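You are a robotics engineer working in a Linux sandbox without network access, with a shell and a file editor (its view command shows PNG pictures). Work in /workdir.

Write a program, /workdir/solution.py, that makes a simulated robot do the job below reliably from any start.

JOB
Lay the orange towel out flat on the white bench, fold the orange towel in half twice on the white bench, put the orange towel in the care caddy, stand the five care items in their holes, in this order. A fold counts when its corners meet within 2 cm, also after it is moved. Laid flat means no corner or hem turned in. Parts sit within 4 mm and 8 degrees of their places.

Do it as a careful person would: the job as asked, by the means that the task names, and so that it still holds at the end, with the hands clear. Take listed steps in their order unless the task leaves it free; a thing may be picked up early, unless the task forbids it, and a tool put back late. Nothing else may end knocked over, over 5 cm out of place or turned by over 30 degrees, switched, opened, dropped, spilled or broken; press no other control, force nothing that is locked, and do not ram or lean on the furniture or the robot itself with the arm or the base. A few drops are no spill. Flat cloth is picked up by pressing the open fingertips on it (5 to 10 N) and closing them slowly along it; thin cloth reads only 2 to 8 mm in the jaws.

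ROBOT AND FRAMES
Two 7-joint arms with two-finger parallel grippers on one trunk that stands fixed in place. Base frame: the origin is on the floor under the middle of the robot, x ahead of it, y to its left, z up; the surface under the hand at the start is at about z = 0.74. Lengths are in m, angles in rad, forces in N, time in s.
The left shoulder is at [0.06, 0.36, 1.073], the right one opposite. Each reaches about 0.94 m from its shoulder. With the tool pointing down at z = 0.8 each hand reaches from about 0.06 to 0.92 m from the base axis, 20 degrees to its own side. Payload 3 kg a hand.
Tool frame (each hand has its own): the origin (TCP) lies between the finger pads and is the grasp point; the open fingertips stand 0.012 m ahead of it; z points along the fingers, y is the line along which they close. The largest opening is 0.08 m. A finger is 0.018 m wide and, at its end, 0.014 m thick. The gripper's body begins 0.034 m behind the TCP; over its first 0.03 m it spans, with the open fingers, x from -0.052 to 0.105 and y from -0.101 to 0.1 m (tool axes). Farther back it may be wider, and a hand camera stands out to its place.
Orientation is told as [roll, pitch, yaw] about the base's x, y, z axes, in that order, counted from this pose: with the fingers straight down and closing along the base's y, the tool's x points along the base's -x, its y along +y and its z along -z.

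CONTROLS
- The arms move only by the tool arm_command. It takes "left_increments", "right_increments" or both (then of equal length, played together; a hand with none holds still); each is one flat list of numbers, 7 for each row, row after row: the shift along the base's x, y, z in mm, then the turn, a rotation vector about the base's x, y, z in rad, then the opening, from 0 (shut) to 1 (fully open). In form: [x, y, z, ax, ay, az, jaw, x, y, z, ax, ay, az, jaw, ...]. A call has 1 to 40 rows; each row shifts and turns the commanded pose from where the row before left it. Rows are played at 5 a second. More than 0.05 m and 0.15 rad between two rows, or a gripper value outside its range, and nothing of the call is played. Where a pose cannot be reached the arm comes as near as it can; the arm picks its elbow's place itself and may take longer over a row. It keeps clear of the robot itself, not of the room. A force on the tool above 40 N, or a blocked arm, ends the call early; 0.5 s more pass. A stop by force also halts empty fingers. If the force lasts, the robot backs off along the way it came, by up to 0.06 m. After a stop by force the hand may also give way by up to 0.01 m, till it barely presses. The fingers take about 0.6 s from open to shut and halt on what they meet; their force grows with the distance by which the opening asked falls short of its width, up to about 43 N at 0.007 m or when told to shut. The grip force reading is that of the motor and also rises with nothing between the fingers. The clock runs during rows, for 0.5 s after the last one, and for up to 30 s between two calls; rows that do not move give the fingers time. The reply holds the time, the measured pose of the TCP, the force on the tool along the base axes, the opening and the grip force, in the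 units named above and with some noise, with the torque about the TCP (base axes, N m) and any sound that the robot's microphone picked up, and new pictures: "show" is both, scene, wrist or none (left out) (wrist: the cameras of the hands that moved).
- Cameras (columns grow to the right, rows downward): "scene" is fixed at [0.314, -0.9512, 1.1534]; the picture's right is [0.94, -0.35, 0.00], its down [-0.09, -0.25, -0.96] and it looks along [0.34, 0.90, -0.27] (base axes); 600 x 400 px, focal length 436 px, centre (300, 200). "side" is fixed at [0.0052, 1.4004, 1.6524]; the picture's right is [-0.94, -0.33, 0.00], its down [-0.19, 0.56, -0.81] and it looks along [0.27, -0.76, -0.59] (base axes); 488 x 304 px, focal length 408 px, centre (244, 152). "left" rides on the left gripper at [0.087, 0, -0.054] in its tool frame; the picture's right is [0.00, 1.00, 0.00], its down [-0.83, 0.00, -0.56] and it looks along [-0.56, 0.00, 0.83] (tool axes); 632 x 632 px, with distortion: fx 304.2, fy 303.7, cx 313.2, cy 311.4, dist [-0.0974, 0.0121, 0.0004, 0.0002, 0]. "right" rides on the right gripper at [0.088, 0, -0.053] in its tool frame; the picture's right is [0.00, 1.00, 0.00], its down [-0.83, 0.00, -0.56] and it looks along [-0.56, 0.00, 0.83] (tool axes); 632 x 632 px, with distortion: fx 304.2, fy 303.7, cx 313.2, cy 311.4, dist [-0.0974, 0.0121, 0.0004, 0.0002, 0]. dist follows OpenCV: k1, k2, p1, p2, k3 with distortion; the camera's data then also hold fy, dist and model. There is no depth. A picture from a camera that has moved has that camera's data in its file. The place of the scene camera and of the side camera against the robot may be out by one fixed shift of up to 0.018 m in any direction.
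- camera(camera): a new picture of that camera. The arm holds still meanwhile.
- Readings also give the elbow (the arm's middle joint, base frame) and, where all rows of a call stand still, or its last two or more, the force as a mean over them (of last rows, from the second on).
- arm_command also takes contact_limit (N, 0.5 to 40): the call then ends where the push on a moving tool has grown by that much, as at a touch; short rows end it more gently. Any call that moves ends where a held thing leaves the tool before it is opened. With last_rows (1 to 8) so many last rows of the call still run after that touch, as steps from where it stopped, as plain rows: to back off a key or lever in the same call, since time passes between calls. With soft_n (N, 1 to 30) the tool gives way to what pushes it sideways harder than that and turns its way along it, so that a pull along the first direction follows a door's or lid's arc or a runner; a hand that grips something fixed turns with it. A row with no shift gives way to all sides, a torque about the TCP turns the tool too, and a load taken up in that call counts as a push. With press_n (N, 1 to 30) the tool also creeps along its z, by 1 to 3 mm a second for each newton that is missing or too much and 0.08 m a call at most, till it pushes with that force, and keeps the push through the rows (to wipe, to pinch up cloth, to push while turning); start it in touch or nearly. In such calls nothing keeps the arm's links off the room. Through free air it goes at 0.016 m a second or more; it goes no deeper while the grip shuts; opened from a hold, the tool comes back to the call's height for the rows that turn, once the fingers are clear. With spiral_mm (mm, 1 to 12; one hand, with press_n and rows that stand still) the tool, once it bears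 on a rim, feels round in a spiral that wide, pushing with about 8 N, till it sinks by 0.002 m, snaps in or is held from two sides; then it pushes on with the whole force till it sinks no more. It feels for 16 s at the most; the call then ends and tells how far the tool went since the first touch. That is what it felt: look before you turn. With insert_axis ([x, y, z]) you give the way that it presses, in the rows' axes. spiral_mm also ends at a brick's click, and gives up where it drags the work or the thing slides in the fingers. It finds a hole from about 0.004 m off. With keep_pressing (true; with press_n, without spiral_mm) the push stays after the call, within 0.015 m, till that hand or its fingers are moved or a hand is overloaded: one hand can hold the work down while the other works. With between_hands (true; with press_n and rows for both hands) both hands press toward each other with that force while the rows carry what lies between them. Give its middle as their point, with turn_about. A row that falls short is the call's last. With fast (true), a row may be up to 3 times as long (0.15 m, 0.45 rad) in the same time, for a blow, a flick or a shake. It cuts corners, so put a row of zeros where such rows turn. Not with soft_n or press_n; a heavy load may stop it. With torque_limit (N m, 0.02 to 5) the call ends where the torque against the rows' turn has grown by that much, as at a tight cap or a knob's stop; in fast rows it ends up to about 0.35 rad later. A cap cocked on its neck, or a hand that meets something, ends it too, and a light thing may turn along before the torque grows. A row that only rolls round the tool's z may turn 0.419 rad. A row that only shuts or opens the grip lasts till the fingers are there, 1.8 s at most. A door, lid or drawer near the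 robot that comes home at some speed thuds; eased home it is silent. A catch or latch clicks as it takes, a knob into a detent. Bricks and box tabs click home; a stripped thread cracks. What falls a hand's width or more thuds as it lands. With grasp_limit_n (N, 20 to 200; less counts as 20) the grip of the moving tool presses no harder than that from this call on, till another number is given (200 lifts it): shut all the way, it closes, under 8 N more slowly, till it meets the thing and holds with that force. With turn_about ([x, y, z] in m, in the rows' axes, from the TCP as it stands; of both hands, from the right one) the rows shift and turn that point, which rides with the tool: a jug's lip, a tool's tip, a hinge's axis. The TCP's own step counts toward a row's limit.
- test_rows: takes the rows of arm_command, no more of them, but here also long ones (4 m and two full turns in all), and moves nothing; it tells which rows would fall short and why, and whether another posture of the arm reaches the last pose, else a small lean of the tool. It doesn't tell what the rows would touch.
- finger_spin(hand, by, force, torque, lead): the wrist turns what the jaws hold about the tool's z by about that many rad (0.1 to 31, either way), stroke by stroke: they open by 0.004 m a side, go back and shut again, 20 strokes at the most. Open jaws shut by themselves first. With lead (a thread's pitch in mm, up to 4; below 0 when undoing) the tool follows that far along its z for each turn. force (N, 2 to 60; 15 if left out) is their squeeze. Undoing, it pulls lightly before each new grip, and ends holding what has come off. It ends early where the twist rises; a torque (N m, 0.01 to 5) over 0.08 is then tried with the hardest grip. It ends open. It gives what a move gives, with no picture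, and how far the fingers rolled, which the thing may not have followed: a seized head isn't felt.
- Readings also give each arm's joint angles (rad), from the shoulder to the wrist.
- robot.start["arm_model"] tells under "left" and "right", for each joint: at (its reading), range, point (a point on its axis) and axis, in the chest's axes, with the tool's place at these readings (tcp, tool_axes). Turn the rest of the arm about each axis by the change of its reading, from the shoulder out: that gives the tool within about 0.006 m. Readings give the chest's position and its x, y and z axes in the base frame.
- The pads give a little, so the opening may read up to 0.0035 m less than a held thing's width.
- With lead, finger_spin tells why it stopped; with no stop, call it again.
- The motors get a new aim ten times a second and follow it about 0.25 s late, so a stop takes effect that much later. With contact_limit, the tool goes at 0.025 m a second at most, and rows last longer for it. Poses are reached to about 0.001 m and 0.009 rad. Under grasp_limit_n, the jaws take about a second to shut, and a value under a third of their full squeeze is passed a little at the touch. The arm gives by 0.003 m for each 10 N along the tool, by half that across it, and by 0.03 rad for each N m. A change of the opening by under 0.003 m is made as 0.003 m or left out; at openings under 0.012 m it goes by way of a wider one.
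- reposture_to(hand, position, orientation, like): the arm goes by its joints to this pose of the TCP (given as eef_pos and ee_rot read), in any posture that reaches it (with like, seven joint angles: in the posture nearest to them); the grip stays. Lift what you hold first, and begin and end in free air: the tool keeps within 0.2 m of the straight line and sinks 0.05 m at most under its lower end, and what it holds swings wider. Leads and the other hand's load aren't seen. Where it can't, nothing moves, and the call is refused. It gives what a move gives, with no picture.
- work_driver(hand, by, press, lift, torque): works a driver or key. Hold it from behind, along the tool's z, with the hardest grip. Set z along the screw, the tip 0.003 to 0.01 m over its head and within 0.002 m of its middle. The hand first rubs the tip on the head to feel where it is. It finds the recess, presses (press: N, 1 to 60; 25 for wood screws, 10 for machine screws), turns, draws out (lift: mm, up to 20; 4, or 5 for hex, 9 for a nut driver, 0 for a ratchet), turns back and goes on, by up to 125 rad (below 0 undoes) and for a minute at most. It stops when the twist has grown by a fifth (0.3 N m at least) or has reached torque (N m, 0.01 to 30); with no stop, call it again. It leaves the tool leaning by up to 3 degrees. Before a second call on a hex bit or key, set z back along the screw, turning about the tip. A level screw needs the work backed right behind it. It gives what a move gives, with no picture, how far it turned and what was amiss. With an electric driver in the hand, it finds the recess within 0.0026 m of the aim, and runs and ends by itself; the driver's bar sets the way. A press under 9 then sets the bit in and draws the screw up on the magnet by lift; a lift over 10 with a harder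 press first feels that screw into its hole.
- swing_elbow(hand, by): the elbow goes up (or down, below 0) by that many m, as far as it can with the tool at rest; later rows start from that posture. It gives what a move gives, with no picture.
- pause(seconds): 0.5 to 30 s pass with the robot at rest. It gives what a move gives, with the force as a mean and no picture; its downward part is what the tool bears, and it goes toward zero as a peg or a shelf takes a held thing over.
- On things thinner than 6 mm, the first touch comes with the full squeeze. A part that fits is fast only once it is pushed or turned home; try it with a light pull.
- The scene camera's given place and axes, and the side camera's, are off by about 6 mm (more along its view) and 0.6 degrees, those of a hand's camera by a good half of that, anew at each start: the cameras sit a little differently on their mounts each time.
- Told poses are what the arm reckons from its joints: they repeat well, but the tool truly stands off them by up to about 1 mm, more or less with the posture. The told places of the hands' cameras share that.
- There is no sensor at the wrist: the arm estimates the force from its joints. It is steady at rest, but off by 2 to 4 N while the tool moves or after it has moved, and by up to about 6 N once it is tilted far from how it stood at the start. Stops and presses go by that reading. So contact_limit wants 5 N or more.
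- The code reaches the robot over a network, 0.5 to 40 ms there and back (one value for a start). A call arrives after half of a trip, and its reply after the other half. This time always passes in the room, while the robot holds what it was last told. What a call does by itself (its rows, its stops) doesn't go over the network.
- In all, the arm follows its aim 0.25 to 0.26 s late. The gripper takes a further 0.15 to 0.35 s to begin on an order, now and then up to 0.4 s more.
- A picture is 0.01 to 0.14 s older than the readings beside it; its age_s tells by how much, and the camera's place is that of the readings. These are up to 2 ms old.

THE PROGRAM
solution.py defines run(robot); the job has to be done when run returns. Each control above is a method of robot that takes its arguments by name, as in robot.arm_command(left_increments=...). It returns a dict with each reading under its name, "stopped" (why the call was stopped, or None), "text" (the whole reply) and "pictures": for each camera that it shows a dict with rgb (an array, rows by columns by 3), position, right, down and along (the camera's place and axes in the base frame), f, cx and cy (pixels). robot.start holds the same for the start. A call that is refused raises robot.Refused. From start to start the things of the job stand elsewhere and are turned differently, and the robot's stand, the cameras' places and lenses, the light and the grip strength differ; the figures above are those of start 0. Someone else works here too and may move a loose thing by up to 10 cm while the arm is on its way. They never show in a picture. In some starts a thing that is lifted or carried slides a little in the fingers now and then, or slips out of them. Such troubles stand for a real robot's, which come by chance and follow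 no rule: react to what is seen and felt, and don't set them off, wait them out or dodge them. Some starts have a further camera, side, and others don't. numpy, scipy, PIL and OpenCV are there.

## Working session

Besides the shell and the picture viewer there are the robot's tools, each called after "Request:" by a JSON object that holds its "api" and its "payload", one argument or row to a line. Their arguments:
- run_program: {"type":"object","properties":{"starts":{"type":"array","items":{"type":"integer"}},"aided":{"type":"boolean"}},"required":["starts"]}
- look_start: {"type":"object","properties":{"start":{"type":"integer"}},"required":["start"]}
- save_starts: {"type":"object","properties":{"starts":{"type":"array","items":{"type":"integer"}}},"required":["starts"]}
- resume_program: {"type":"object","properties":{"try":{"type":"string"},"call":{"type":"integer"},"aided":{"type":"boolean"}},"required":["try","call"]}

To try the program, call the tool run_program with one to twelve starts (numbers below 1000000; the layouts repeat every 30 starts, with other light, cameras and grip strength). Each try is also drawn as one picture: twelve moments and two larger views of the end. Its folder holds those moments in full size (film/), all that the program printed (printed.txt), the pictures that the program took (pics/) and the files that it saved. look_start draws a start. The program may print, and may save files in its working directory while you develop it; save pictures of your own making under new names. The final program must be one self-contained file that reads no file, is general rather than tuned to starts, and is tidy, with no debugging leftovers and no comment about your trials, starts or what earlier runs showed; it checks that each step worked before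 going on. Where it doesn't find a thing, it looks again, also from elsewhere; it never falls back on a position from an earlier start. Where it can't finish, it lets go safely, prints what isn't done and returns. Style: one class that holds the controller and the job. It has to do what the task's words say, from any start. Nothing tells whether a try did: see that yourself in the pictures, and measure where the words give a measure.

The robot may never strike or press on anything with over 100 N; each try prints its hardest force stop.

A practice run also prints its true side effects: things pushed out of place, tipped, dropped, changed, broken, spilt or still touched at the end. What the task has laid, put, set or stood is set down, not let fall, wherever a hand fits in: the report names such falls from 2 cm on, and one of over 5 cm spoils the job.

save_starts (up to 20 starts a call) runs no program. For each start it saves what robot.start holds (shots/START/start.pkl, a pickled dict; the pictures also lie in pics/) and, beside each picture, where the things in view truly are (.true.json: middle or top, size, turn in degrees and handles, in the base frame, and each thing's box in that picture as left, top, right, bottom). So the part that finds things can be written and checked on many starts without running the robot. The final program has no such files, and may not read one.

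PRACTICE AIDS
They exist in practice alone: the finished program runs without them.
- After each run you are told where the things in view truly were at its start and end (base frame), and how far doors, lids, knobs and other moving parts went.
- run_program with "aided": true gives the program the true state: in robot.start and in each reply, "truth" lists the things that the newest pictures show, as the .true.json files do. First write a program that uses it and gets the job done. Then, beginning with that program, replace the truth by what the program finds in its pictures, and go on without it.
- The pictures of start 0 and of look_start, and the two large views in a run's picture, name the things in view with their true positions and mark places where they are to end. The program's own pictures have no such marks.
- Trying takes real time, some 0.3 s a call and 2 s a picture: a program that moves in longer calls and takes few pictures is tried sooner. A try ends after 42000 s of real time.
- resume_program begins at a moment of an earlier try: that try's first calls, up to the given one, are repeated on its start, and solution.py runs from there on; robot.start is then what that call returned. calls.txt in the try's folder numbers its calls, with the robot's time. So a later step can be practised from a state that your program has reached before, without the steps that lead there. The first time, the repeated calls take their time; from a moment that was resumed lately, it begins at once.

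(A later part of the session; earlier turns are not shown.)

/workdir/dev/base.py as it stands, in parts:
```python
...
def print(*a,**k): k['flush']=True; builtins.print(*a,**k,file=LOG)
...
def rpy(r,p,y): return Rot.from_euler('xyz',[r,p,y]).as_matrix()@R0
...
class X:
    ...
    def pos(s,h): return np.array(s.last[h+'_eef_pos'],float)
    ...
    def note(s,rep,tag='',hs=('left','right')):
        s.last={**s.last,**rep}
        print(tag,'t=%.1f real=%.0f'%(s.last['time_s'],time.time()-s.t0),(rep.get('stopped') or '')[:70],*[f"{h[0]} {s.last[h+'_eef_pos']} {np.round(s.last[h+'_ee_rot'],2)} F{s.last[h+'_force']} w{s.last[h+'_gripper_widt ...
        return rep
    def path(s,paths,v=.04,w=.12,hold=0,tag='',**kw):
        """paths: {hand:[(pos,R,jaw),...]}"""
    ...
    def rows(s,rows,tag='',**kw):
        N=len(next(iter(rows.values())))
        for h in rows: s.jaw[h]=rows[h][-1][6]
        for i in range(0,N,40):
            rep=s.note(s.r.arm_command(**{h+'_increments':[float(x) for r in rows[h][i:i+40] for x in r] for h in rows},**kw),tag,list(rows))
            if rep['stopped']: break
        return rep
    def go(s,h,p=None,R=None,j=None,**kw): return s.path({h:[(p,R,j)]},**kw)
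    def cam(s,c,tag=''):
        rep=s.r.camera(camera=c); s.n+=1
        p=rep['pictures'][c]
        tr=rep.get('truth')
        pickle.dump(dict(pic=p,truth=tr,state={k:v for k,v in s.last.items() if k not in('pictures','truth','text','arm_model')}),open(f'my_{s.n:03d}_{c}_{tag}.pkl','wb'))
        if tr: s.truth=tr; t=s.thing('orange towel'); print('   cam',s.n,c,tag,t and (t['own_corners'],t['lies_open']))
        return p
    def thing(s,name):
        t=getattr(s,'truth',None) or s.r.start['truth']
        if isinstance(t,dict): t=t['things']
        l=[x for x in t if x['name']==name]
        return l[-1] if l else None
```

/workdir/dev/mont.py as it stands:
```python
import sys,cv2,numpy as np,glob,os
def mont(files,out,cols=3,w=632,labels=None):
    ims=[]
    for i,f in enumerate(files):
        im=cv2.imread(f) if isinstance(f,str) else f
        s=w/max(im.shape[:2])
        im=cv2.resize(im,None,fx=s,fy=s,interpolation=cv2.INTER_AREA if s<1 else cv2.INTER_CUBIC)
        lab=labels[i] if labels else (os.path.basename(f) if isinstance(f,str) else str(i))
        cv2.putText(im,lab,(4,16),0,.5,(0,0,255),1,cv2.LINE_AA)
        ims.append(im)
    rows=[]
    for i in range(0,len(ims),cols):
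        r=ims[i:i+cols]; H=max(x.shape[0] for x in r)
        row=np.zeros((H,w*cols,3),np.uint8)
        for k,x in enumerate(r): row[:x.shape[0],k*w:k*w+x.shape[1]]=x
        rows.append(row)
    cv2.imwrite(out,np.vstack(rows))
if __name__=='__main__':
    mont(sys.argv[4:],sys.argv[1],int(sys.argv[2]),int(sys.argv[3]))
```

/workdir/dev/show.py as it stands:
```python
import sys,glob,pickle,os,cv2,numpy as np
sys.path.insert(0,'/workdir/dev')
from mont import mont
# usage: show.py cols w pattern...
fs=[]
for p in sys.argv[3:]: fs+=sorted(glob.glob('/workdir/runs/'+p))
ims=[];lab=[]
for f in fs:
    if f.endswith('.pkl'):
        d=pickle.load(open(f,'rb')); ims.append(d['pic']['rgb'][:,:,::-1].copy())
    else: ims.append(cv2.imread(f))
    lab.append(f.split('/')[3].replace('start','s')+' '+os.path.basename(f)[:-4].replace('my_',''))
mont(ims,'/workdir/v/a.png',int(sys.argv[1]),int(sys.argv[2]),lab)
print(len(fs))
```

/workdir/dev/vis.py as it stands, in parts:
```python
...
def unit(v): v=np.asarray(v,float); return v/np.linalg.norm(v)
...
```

View /workdir/v/a.png

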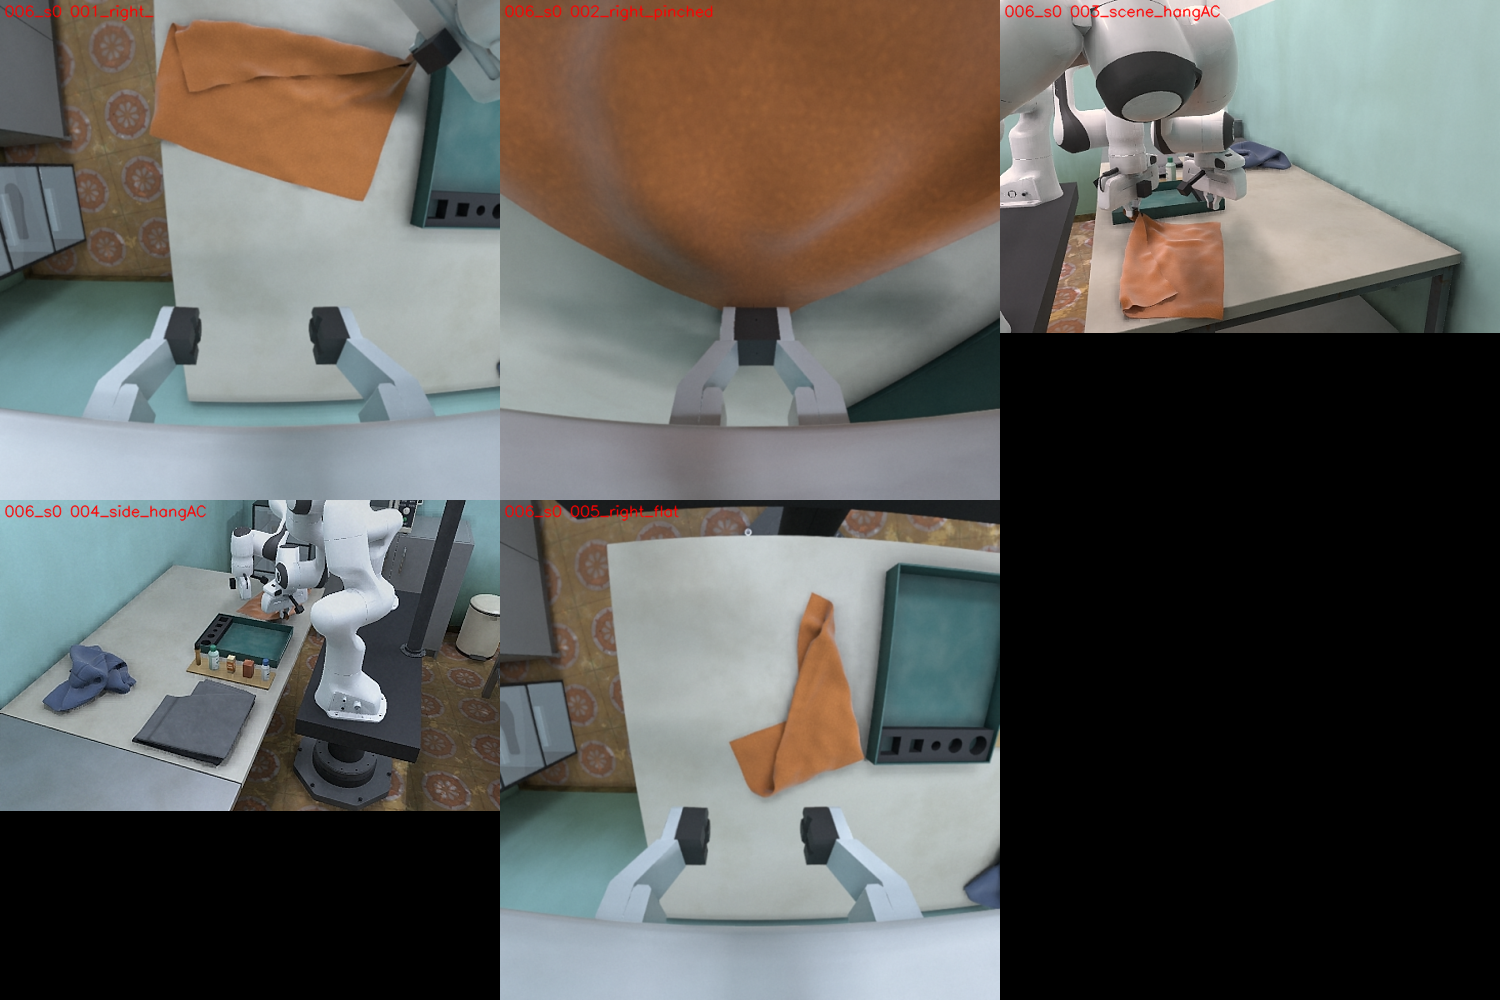

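```bash
cd /workdir/dev; python3 - <<'E'
s=open('base.py').read()
s=s.replace("        return rep\n    def path","""        ex=[l for l in rep['text'].split('\\n') if not l.startswith(('time_s','left_','right_','chest ','left joints allow','right joints allow')) and l.strip() and l!=rep.get('stopped')]
        if ex: print('      TEXT',ex)
        return rep
    def path""")
open('base.py','w').write(s)
E
cat > e5.py <<'E'
def wrap(a): return (a+np.pi)%(2*np.pi)-np.pi
def near_yaw(axis,pref):
    y=np.arctan2(axis[1],axis[0])-np.pi/2
    return pref+wrap(2*(y-pref))/2
def trial(x,h,p,yaw,op,f,seq,name,**kw):
    print('=== TRIAL',name,op,f,seq,kw)
    x.path({h:[([p[0],p[1],.80],rpy(0,0,yaw),op/.08),([p[0],p[1],.762],None,None)]})
    j=op/.08
    x.rows({h:[[0]*6+[j]]*4+[[0]*6+[k/80] for k in seq]+[[0]*7]*2},press_n=f,tag='pinch',**kw)
    x.go(h,x.pos(h)+[0,0,.025],v=.01,hold=1,tag='lifted')
    x.cam(h,name)
    if x.last[h+'_gripper_force']<15:
        x.rows({h:[[0]*7]*4},grasp_limit_n=200,tag='limit')
    x.go(h,[p[0],p[1],.76],v=.01)
    x.go(h,j=.5,hold=1)
    x.go(h,[p[0],p[1],.80])
def run(robot):
    x=X(robot)
    x.go('left',j=.6,hold=1); x.go('left',x.pos('left')+[0,0,.2]); x.go('left',[.4,.3,1.1])
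    V=[('c',.028,.04,7,[30,20,10,0],{}),('c',.028,.04,7,[20,0],{}),('c',.028,.04,7,[34,28,22,16,12,0],{}),('c',.028,.04,7,[0],dict(grasp_limit_n=60)),
       ('c',.028,.04,7,[26,13,0],dict(grasp_limit_n=200)),('c',.028,.04,10,[30,20,10,0],{}),('c',.022,.03,7,[22,14,0],{}),('c',.035,.05,7,[38,26,14,0],{}),
       ('h',.012,.04,7,[30,20,10,0],{}),('h',.022,.04,7,[30,20,10,0],{}),('h',.006,.04,7,[30,20,10,0],{}),('h',.018,.03,7,[22,14,0],{}),('h',.028,.05,7,[38,26,14,0],{}),
       ('p',.015,.04,7,[30,20,10,0],{}),('c',.028,.04,4,[30,20,10,0],{}),('c',.028,.04,7,[30,20,10,0],{})]
    for i,(kind,ins,op,f,seq,kw) in enumerate(V):
        x.cam('right','pre%d'%i)
        c=np.array(x.thing('orange towel')['own_corners'])[:,:2]
        u=unit(c[0]-c[3]); v=unit(c[2]-c[3]); v=unit(v-u*(u@v)); bis=unit(u+v)
        if kind=='c': trial(x,'right',c[3]+bis*ins,near_yaw([-bis[1],bis[0]],0),op,f,seq,f'c{i}',**kw)
        if kind=='h': trial(x,'right',c[3]+v*ins+u*.02,near_yaw(v,1),op,f,seq,f'h{i}',**kw)
        if kind=='p': trial(x,'right',c[3]+v*ins+u*.1,near_yaw(u,0),op,f,seq,f'p{i}',**kw)
    x.cam('right','end')
E
cat base.py vis.py e5.py > ../solution.py
```

```text
(no output)
```

Request:
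{"api": "resume_program", "payload": {
  "try": "005_start0",
  "call": 37,
  "aided": true
}}

```text
start 0: the program ran to its end; ended at 321 s after 141 calls; force stops 0; side effects: none; picture: runs/007_start0/film.png
truly, at the start (base frame, m): orange towel middle [0.44, -0.198, 0.761], its own corners [[0.451, -0.31, 0.747], [0.416, -0.243, 0.741], [0.533, -0.151, 0.754], [0.415, -0.204, 0.741]], 19% lying open; white bench top [0.64, 0.179, 0.74], turned 90.0 degrees; care caddy top [0.415, 0.154, 0.744], turned 90.0 degrees; green solution bottle middle [0.492, 0.349, 0.794], turned -90.0 degrees; mini whitener bottle middle [0.306, 0.349, 0.788], turned -90.0 degrees; round dauber brush middle [0.552, 0.349, 0.79], turned -90.0 degrees; suede eraser middle [0.428, 0.349, 0.779], turned -90.0 degrees; cedar block middle [0.366, 0.349, 0.775], turned -90.0 degrees; stock board middle [0.43, 0.349, 0.744], turned -90.0 degrees; care caddy middle [0.445, 0.154, 0.758], turned -90.0 degrees; folded grey shorts middle [0.436, 0.579, 0.764], turned -89.0 degrees; folded black shorts middle [0.428, 0.576, 0.748], turned -91.0 degrees
truly, at the end (base frame, m): orange towel middle [0.513, -0.178, 0.744], its own corners [[0.542, -0.405, 0.741], [0.486, -0.318, 0.749], [0.496, 0.035, 0.766], [0.712, -0.088, 0.741]], 71% lying open; white bench top [0.64, 0.179, 0.74], turned 90.0 degrees; care caddy top [0.415, 0.154, 0.744], turned 90.0 degrees; green solution bottle middle [0.492, 0.349, 0.794], turned -90.0 degrees; mini whitener bottle middle [0.306, 0.349, 0.788], turned -90.0 degrees; round dauber brush middle [0.552, 0.349, 0.79], turned -90.0 degrees; suede eraser middle [0.428, 0.349, 0.779], turned -90.0 degrees; cedar block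 middle [0.366, 0.349, 0.775], turned -90.0 degrees; care caddy middle [0.445, 0.154, 0.758], turned -90.0 degrees; stock board middle [0.43, 0.349, 0.744], turned -90.0 degrees; folded grey shorts middle [0.436, 0.579, 0.764], turned -89.0 degrees
```

```bash
cd /workdir; cat > dev/lg.py <<'E'
import sys,re
for l in open(sys.argv[1]):
    if re.search(sys.argv[2],l):
        l=re.sub(r'real=\d+ ','',l.rstrip()); print(l[:int(sys.argv[3]) if len(sys.argv)>3 else 170])
E
python3 dev/lg.py runs/007_start0/log.txt 'TRIAL|pinch|lifted|limit|TEXT' | sed -E 's/\[-?0\.[0-9]+, -?0\.[0-9]+, (0\.[0-9]+)\] \[[^]]*\]/z\1/'; grep pre runs/007_start0/log.txt | awk '{print $4,$(NF-3),$(NF-2),$(NF-1)}' | tr '\n' ';'; python3 dev/show.py 6 300 '007_start0/my_*_[chp][0-9]*'
```

```text
=== TRIAL c0 0.04 7 [30, 20, 10, 0] {}
pinch t=108.8  r z0.754 F[0.5, -1.9, 7.3] w0.0009 g1.4
lifted t=110.2  r z0.7766 F[0.4, -1.5, -0.6] w0.0006 g0.0
limit t=111.6  r z0.7766 F[0.5, -1.5, -0.5] w0.0006 g0.1
=== TRIAL c1 0.04 7 [20, 0] {}
pinch t=123.2  r z0.7539 F[0.8, -0.1, 7.1] w0.0023 g11.2
lifted t=124.5  r z0.7766 F[0.3, -2.3, 0.4] w0.0022 g11.2
limit t=125.9  r z0.7766 F[0.4, -2.1, 0.8] w0.0022 g10.9
=== TRIAL c2 0.04 7 [34, 28, 22, 16, 12, 0] {}
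pinch t=139.6  r z0.7538 F[0.2, -2.4, 7.1] w0.0025 g10.2
lifted t=140.9  r z0.7751 F[0.0, -0.5, -1.5] w0.0023 g9.4
limit t=142.3  r z0.7751 F[0.1, -0.5, -1.4] w0.0023 g9.0
=== TRIAL c3 0.04 7 [0] {'grasp_limit_n': 60}
pinch t=153.4  r z0.7538 F[-0.3, -1.4, 7.0] w0.0018 g0.7
lifted t=155.2  r z0.7753 F[0.5, -0.9, -0.2] w0.0 g33.6
=== TRIAL c4 0.04 7 [26, 13, 0] {'grasp_limit_n': 200}
pinch t=167.7  r z0.754 F[-0.4, -0.5, 7.3] w0.0027 g5.5
lifted t=169.1  r z0.7765 F[0.2, -2.1, -0.3] w0.0026 g4.7
limit t=170.4  r z0.7766 F[0.2, -2.0, -0.3] w0.0026 g5.2
=== TRIAL c5 0.04 10 [30, 20, 10, 0] {}
pinch t=178.3  r z0.7538 F[0.2, -0.3, 8.9] w0.0021 g42.7
lifted t=179.6  r z0.7742 F[0.4, 0.8, 0.4] w0.0021 g43.5
=== TRIAL c6 0.03 7 [22, 14, 0] {}
pinch t=192.7  r z0.7538 F[0.7, -1.8, 7.2] w0.0 g33.2
lifted t=194.0  r z0.7756 F[-0.4, 0.1, -0.6] w0.0 g33.3
=== TRIAL c7 0.05 7 [38, 26, 14, 0] {}
pinch t=202.0  r z0.7538 F[0.2, -0.3, 7.1] w0.0023 g42.9
lifted t=203.3  r z0.7742 F[-0.2, -1.1, -1.2] w0.0023 g43.3
=== TRIAL h8 0.04 7 [30, 20, 10, 0] {}
pinch t=216.6  r z0.7544 F[1.9, 0.5, 7.1] w0.0073 g29.5
lifted t=218.0  r z0.7753 F[0.6, -0.2, 0.8] w0.0027 g9.9
limit t=219.4  r z0.7752 F[0.8, -0.4, 1.0] w0.0027 g10.0
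=== TRIAL h9 0.04 7 [30, 20, 10, 0] {}
pinch t=232.2  r z0.7537 F[0.4, -1.5, 7.2] w0.0029 g11.1
lifted t=234.3  r z0.7769 F[0.3, 0.1, -0.9] w0.0029 g10.8
limit t=235.7  r z0.7769 F[0.6, 0.3, -0.8] w0.0029 g10.9
=== TRIAL h10 0.04 7 [30, 20, 10, 0] {}
pinch t=248.3  r z0.7536 F[1.6, 0.1, 7.6] w0.0029 g9.9
lifted t=249.6  r z0.7743 F[-1.7, -1.7, -0.1] w0.0029 g9.8
limit t=251.0  r z0.7742 F[-1.9, -1.8, -0.3] w0.0029 g9.7
=== TRIAL h11 0.03 7 [22, 14, 0] {}
pinch t=259.1  r z0.7536 F[0.5, -0.2, 6.5] w0.002 g43.6
lifted t=260.4  r z0.7753 F[-0.9, -1.0, -0.7] w0.002 g43.5
=== TRIAL h12 0.05 7 [38, 26, 14, 0] {}
pinch t=269.1  r z0.7538 F[-1.5, -2.7, 7.9] w0.0025 g42.6
lifted t=270.4  r z0.7749 F[0.0, -0.5, 1.1] w0.0025 g42.7
=== TRIAL p13 0.04 7 [30, 20, 10, 0] {}
pinch t=281.0  r z0.7538 F[-2.6, 0.0, 7.9] w0.0023 g42.8
lifted t=282.3  r z0.7759 F[-1.1, -0.4, -0.6] w0.0023 g42.9
=== TRIAL c14 0.04 4 [30, 20, 10, 0] {}
pinch t=300.7  r z0.7542 F[0.2, -0.2, 4.4] w0.0006 g0.1
lifted t=302.0  r z0.7782 F[0.2, -0.8, 0.1] w0.0006 g0.2
limit t=303.4  r z0.778 F[0.3, -0.6, 0.0] w0.0006 g0.1
=== TRIAL c15 0.04 7 [30, 20, 10, 0] {}
pinch t=315.4  r z0.7537 F[1.8, -0.8, 6.1] w0.0 g0.8
lifted t=316.7  r z0.7753 F[-0.3, -0.8, -0.3] w0.0 g0.1
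limit t=318.1  r z0.7752 F[-0.3, -0.9, -0.3] w0.0 g0.1
pre0 [0.563, -0.061, 0.741]],;pre1 [0.575, -0.063, 0.741]],;pre2 [0.584, -0.06, 0.741]],;pre3 [0.591, -0.055, 0.741]],;pre4 [0.599, -0.05, 0.741]],;pre5 [0.605, -0.048, 0.741]],;pre6 [0.61, -0.047, 0.741]],;pre7 [0.617, -0.045, 0.741]],;pre8 [0.618, -0.046, 0.759]],;pre9 [0.638, -0.054, 0.741]],;pre10 [0.652, -0.063, 0.741]],;pre11 [0.663, -0.067, 0.741]],;pre12 [0.677, -0.067, 0.741]],;pre13 [0.688, -0.069, 0.741]],;pre14 [0.7, -0.081, 0.741]],;pre15 [0.709, -0.086, 0.741]],;16
```

View /workdir/v/a.png

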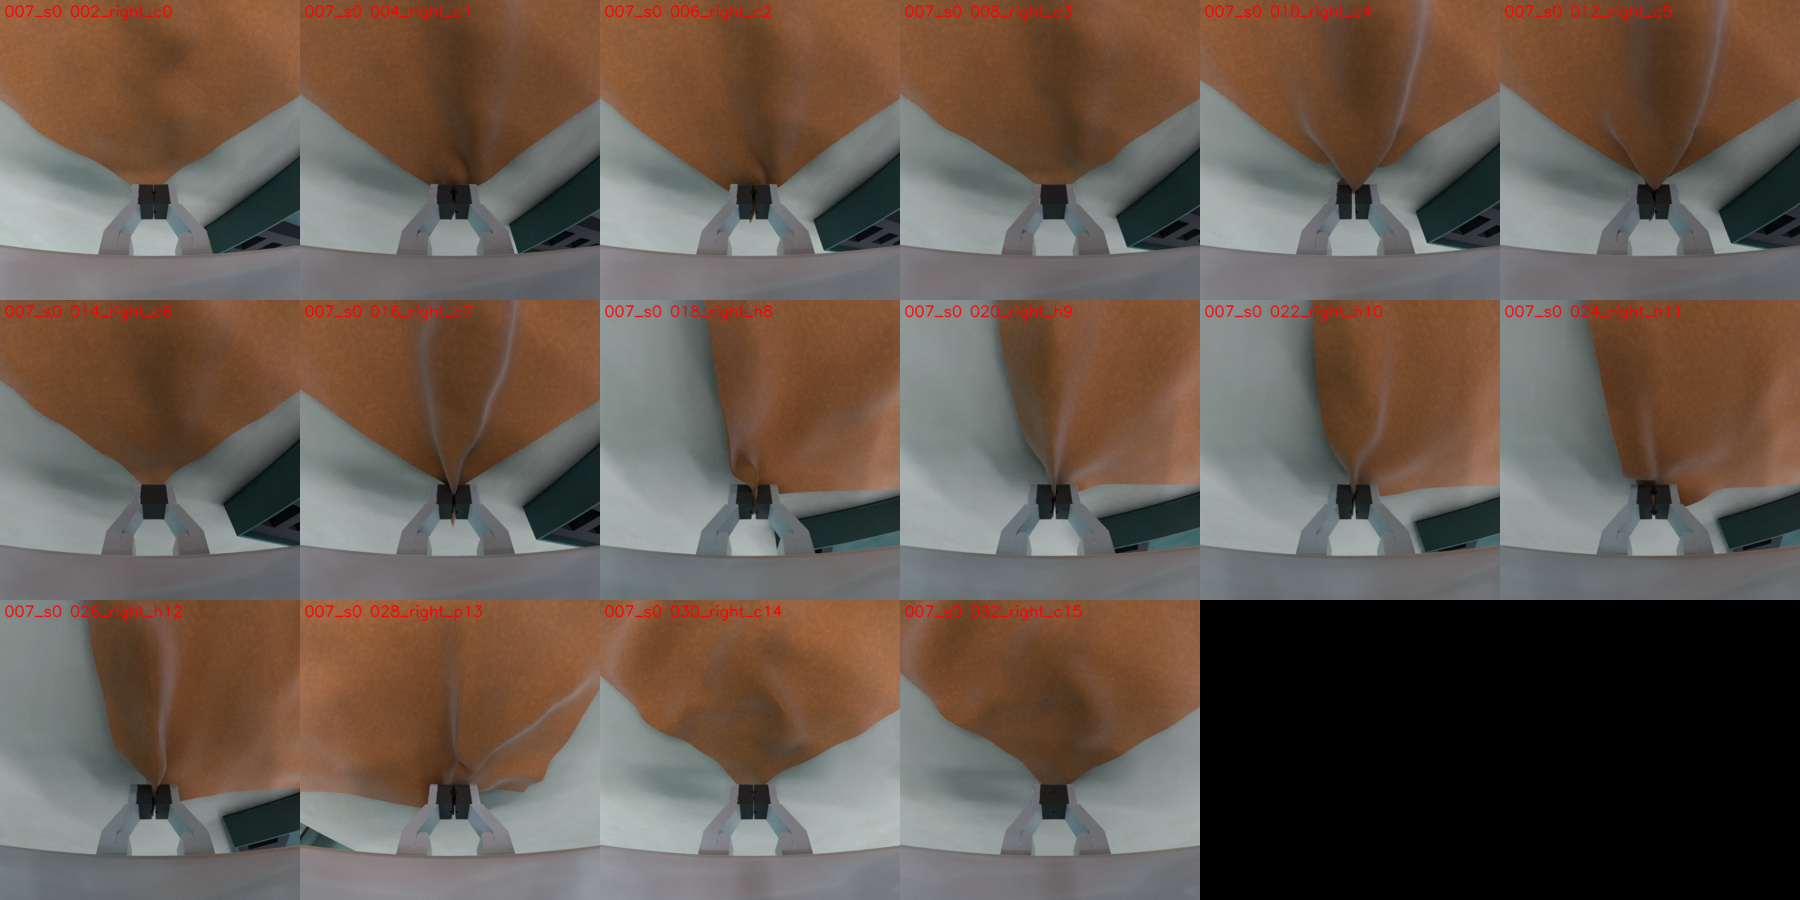

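```bash
cd /workdir; cat > dev/t1.py <<'E'
import pickle,numpy as np,cv2,sys
sys.path.insert(0,'dev')
from mont import mont
from scipy.spatial.transform import Rotation as Rot
R0=np.diag([-1.,1,-1]); np.set_printoptions(precision=4,suppress=True,linewidth=200)
ims=[]
for s in range(30):
    d=pickle.load(open(f'shots/{s}/start.pkl','rb'))
    for h in('left','right'):
        p=d['pictures'][h]; R=Rot.from_euler('xyz',d[h+'_ee_rot']).as_matrix()@R0
        if s<6: print(s,h,R.T@(p['position']-d[h+'_eef_pos']),R.T@p['along'],R.T@p['right'],p['f'],p['fy'],p['cx'],p['cy'],p['dist'],p['rgb'].shape)
        if s in(0,12,16) and h=='right' or s in(13,) and h=='left':
            ims.append(p['rgb'][370:500,120:250,::-1].copy()); ims.append(p['rgb'][370:500,400:530,::-1].copy())
mont(ims,'v/a.png',4,390)
E
python3 dev/t1.py
```

```text
0 left [ 0.0873 -0.0007 -0.0534] [-0.562  -0.0019  0.827 ] [-0.0014  1.      0.0013] 304.2 303.7 313.2 311.4 [-0.0974  0.0121  0.0004  0.0002  0.    ] (632, 632, 3)
0 right [ 0.0884 -0.0005 -0.0517] [-0.5638  0.0001  0.8259] [-0.0007  1.     -0.0005] 304.2 303.7 313.2 311.4 [-0.0974  0.0121  0.0004  0.0002  0.    ] (632, 632, 3)
1 left [ 0.0874 -0.0004 -0.0535] [-0.562  -0.0007  0.8271] [-0.001   1.      0.0002] 304.2 303.7 313.2 311.4 [-0.0974  0.0121  0.0004  0.0002  0.    ] (632, 632, 3)
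1 right [ 0.0875  0.0002 -0.0524] [-0.5615 -0.0008  0.8276] [-0.0013  1.      0.0001] 304.2 303.7 313.2 311.4 [-0.0974  0.0121  0.0004  0.0002  0.    ] (632, 632, 3)
2 left [ 0.086   0.     -0.0536] [-0.5625  0.0006  0.8268] [0.001 1.    0.   ] 304.2 303.7 313.2 311.4 [-0.0974  0.0121  0.0004  0.0002  0.    ] (632, 632, 3)
2 right [ 0.0857 -0.0003 -0.0525] [-0.5622 -0.0003  0.827 ] [-0.0004  1.      0.0002] 304.2 303.7 313.2 311.4 [-0.0974  0.0121  0.0004  0.0002  0.    ] (632, 632, 3)
3 left [ 0.0859 -0.0004 -0.0537] [-0.5629 -0.0004  0.8265] [-0.0013  1.     -0.0003] 304.2 303.7 313.2 311.4 [-0.0974  0.0121  0.0004  0.0002  0.    ] (632, 632, 3)
3 right [ 0.0861 -0.0001 -0.0526] [-0.5627 -0.0005  0.8267] [-0.0008  1.      0.0001] 304.2 303.7 313.2 311.4 [-0.0974  0.0121  0.0004  0.0002  0.    ] (632, 632, 3)
4 left [ 0.0864 -0.0008 -0.0536] [-0.5624  0.001   0.827 ] [-0.0004  1.     -0.0015] 304.2 303.7 313.2 311.4 [-0.0974  0.0121  0.0004  0.0002  0.    ] (632, 632, 3)
4 right [ 0.0866 -0.0006 -0.0523] [-0.5625 -0.0006  0.8268] [-0.0016  1.     -0.0004] 304.2 303.7 313.2 311.4 [-0.0974  0.0121  0.0004  0.0002  0.    ] (632, 632, 3)
5 left [ 0.0876  0.0005 -0.0534] [-0.5629 -0.0014  0.8265] [-0.0003  1.      0.0015] 304.2 303.7 313.2 311.4 [-0.0974  0.0121  0.0004  0.0002  0.    ] (632, 632, 3)
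5 right [ 0.0873  0.0007 -0.0522] [-0.562  -0.0003  0.8272] [0.0007 1.     0.0008] 304.2 303.7 313.2 311.4 [-0.0974  0.0121  0.0004  0.0002  0.    ] (632, 632, 3)
```

View /workdir/v/a.png

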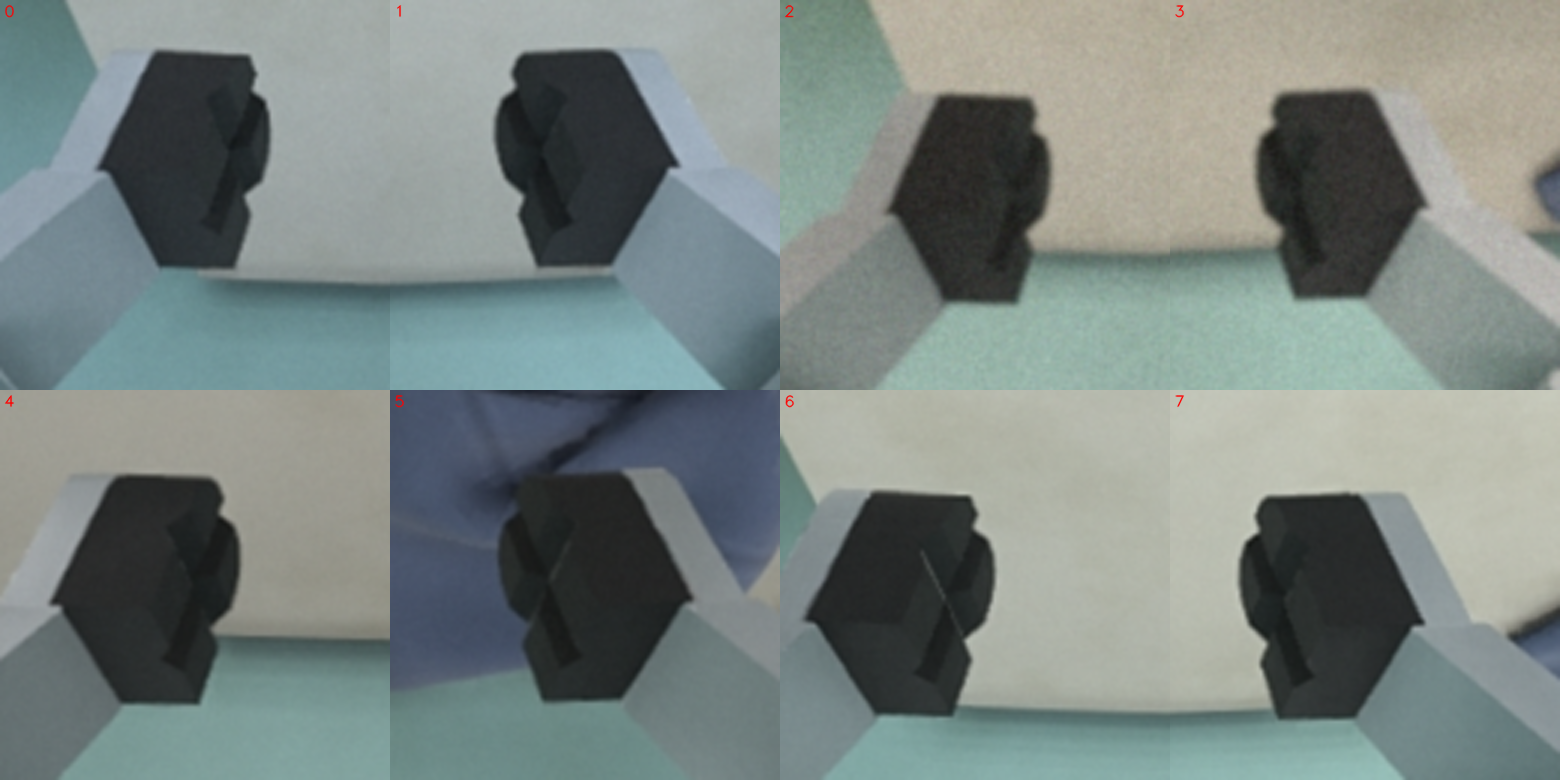

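```bash
cd /workdir; cat > dev/t2.py <<'E'
import pickle,numpy as np,cv2,sys,glob,json
from scipy.spatial.transform import Rotation as Rot
R0=np.diag([-1.,1,-1]); np.set_printoptions(precision=4,suppress=True,linewidth=200)
for f in sorted(glob.glob('runs/005_start7/my_*right*.pkl'))+sorted(glob.glob('runs/005_start2/my_*right*.pkl')):
    d=pickle.load(open(f,'rb')); p=d['pic']; d=d['state']; h='right'
    R=Rot.from_euler('xyz',d[h+'_ee_rot']).as_matrix()@R0
    print(R.T@(p['position']-d[h+'_eef_pos']),R.T@p['along'])
def pads(p):
    g=cv2.GaussianBlur(p['rgb'],(0,0),1).max(2).astype(float)
    out=[]
    for x0,x1 in((110,270),(370,530)):
        w=g[350:510,x0:x1]; lo=np.percentile(w,5); hi=np.percentile(w,50)
        m=cv2.morphologyEx((w<lo+.4*(hi-lo)).astype(np.uint8),cv2.MORPH_OPEN,np.ones((5,5),np.uint8))
        n,l,st,c=cv2.connectedComponentsWithStats(m); k=1+np.argmax(st[1:,4])
        out.append([c[k,0]+x0+.5,c[k,1]+350+.5,st[k,4]])
    return np.array(out)
A=[]
for s in range(30):
    d=pickle.load(open(f'shots/{s}/start.pkl','rb'))
    for h in('left','right'):
        p=d['pictures'][h]; o=pads(p)
        K=np.array([[p['f'],0,p['cx']],[0,p['fy'],p['cy']],[0,0,1]])
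        n=cv2.undistortPoints(o[:,None,:2].copy(),K,np.array(p['dist']))[:,0]
        R=Rot.from_euler('xyz',d[h+'_ee_rot']).as_matrix()@R0
        A.append([s,h=='left',*n.mean(0),n[1,0]-n[0,0],(n[1,1]-n[0,1])/(n[1,0]-n[0,0]),*o[:,2],*(R.T@(p['position']-d[h+'_eef_pos'])),p['f']])
A=np.array(A); print(A[A[:,1]==0][:14]); 
for k in(0,1): print(np.median(A[A[:,1]==k],0),'\n',A[A[:,1]==k].std(0))
E
python3 dev/t2.py
```

```text
[ 0.0866  0.0007 -0.0523] [-0.56   -0.0003  0.8285]
[ 0.0867  0.001  -0.0519] [-0.5606 -0.0013  0.8281]
[ 0.0872  0.0006 -0.0521] [-0.5609 -0.002   0.8278]
[ 0.0866  0.0008 -0.0524] [-0.5602  0.0003  0.8284]
[ 0.0865  0.001  -0.0522] [-0.5608 -0.0011  0.828 ]
[ 0.0869  0.0011 -0.052 ] [-0.5606 -0.0001  0.8281]
[ 0.0865  0.0007 -0.0523] [-0.5603 -0.0013  0.8283]
[ 0.0872  0.0004 -0.0523] [-0.5603 -0.0008  0.8283]
[ 0.0866  0.0008 -0.0521] [-0.5616 -0.0003  0.8274]
[ 0.0856 -0.0006 -0.0527] [-0.5632  0.0011  0.8263]
[ 0.086  -0.0001 -0.0527] [-0.563  -0.0005  0.8265]
[ 0.086   0.0002 -0.0524] [-0.5626 -0.0001  0.8267]
[ 0.0858 -0.0004 -0.0527] [-0.5621 -0.0002  0.8271]
[ 0.0859 -0.     -0.0522] [-0.5616  0.0012  0.8275]
[ 0.0855 -0.0001 -0.0528] [-0.5627  0.001   0.8268]
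[ 0.0856 -0.0003 -0.0527] [-0.5622  0.0004  0.827 ]
[ 0.086  -0.0004 -0.0526] [-0.5628 -0.0003  0.8266]
[ 0.0856 -0.0006 -0.0528] [-0.562   0.0004  0.8271]
[ 0.0863 -0.0003 -0.0524] [-0.5631 -0.0012  0.8265]
[ 0.0859 -0.0002 -0.0528] [-0.5634  0.0003  0.8262]
[[   0.        0.        0.0362    0.3772    0.9506    0.0003 2949.     3133.        0.0884   -0.0005   -0.0517  304.2   ]
 [   1.        0.       -0.0378    0.4128    0.9298   -0.004  2985.     2857.        0.0875    0.0002   -0.0524  304.2   ]
 [   2.        0.       -0.0425    0.4485    0.9413   -0.0059 3055.     2961.        0.0857   -0.0003   -0.0525  304.2   ]
 [   3.        0.       -0.0192    0.3961    0.93     -0.0055 2978.     2910.        0.0861   -0.0001   -0.0526  304.2   ]
 [   4.        0.        0.0001    0.4463    0.952     0.004  3008.     3023.        0.0866   -0.0006   -0.0523  304.2   ]
 [   5.        0.       -0.021     0.4147    1.0356    0.0025 3727.     3697.        0.0873    0.0007   -0.0522  304.2   ]
 [   6.        0.        0.0002    0.4544    1.0004   -0.0013 3398.     3409.        0.086    -0.0004   -0.0522  304.2   ]
 [   7.        0.       -0.0175    0.416     0.9659    0.0056 3138.     3108.        0.0873    0.0006   -0.052   304.2   ]
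 [   8.        0.       -0.0239    0.3768    0.8704    0.0017 2557.     2517.        0.0861   -0.0004   -0.0511  304.2   ]
 [   9.        0.       -0.0174    0.3868    0.937    -0.0039 2996.     2957.        0.0872    0.0003   -0.0526  304.2   ]
 [  10.        0.        0.0116    0.4255    0.936     0.0034 2895.     2954.        0.0871   -0.0006   -0.0522  304.2   ]
 [  11.        0.        0.0614    0.4162    0.9634    0.0026 3156.     3294.        0.087     0.0005   -0.052   304.2   ]
 [  12.        0.        0.0236    0.4212    0.9215   -0.0044 2773.     2825.        0.087    -0.0008   -0.0523  304.2   ]
 [  13.        0.       -0.0061    0.4005    0.9648    0.0043 3176.     3194.        0.0866    0.0006   -0.0529  304.2   ]]
[  14.5       0.       -0.006     0.4158    0.9398    0.0003 2982.5    2973.5       0.0866    0.       -0.0524  304.2   ] 
 [  8.6554   0.       0.0262   0.0248   0.0329   0.0038 242.3118 235.3004   0.0006   0.0005   0.0003   0.    ]
[  14.5       1.       -0.0027    0.4208    0.9566   -0.0042 3164.     3253.5       0.0866    0.       -0.0534  304.2   ] 
 [  8.6554   0.       0.0179   0.0305   0.0516   0.0594 284.8609 327.7991   0.0006   0.0006   0.0002   0.    ]
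```

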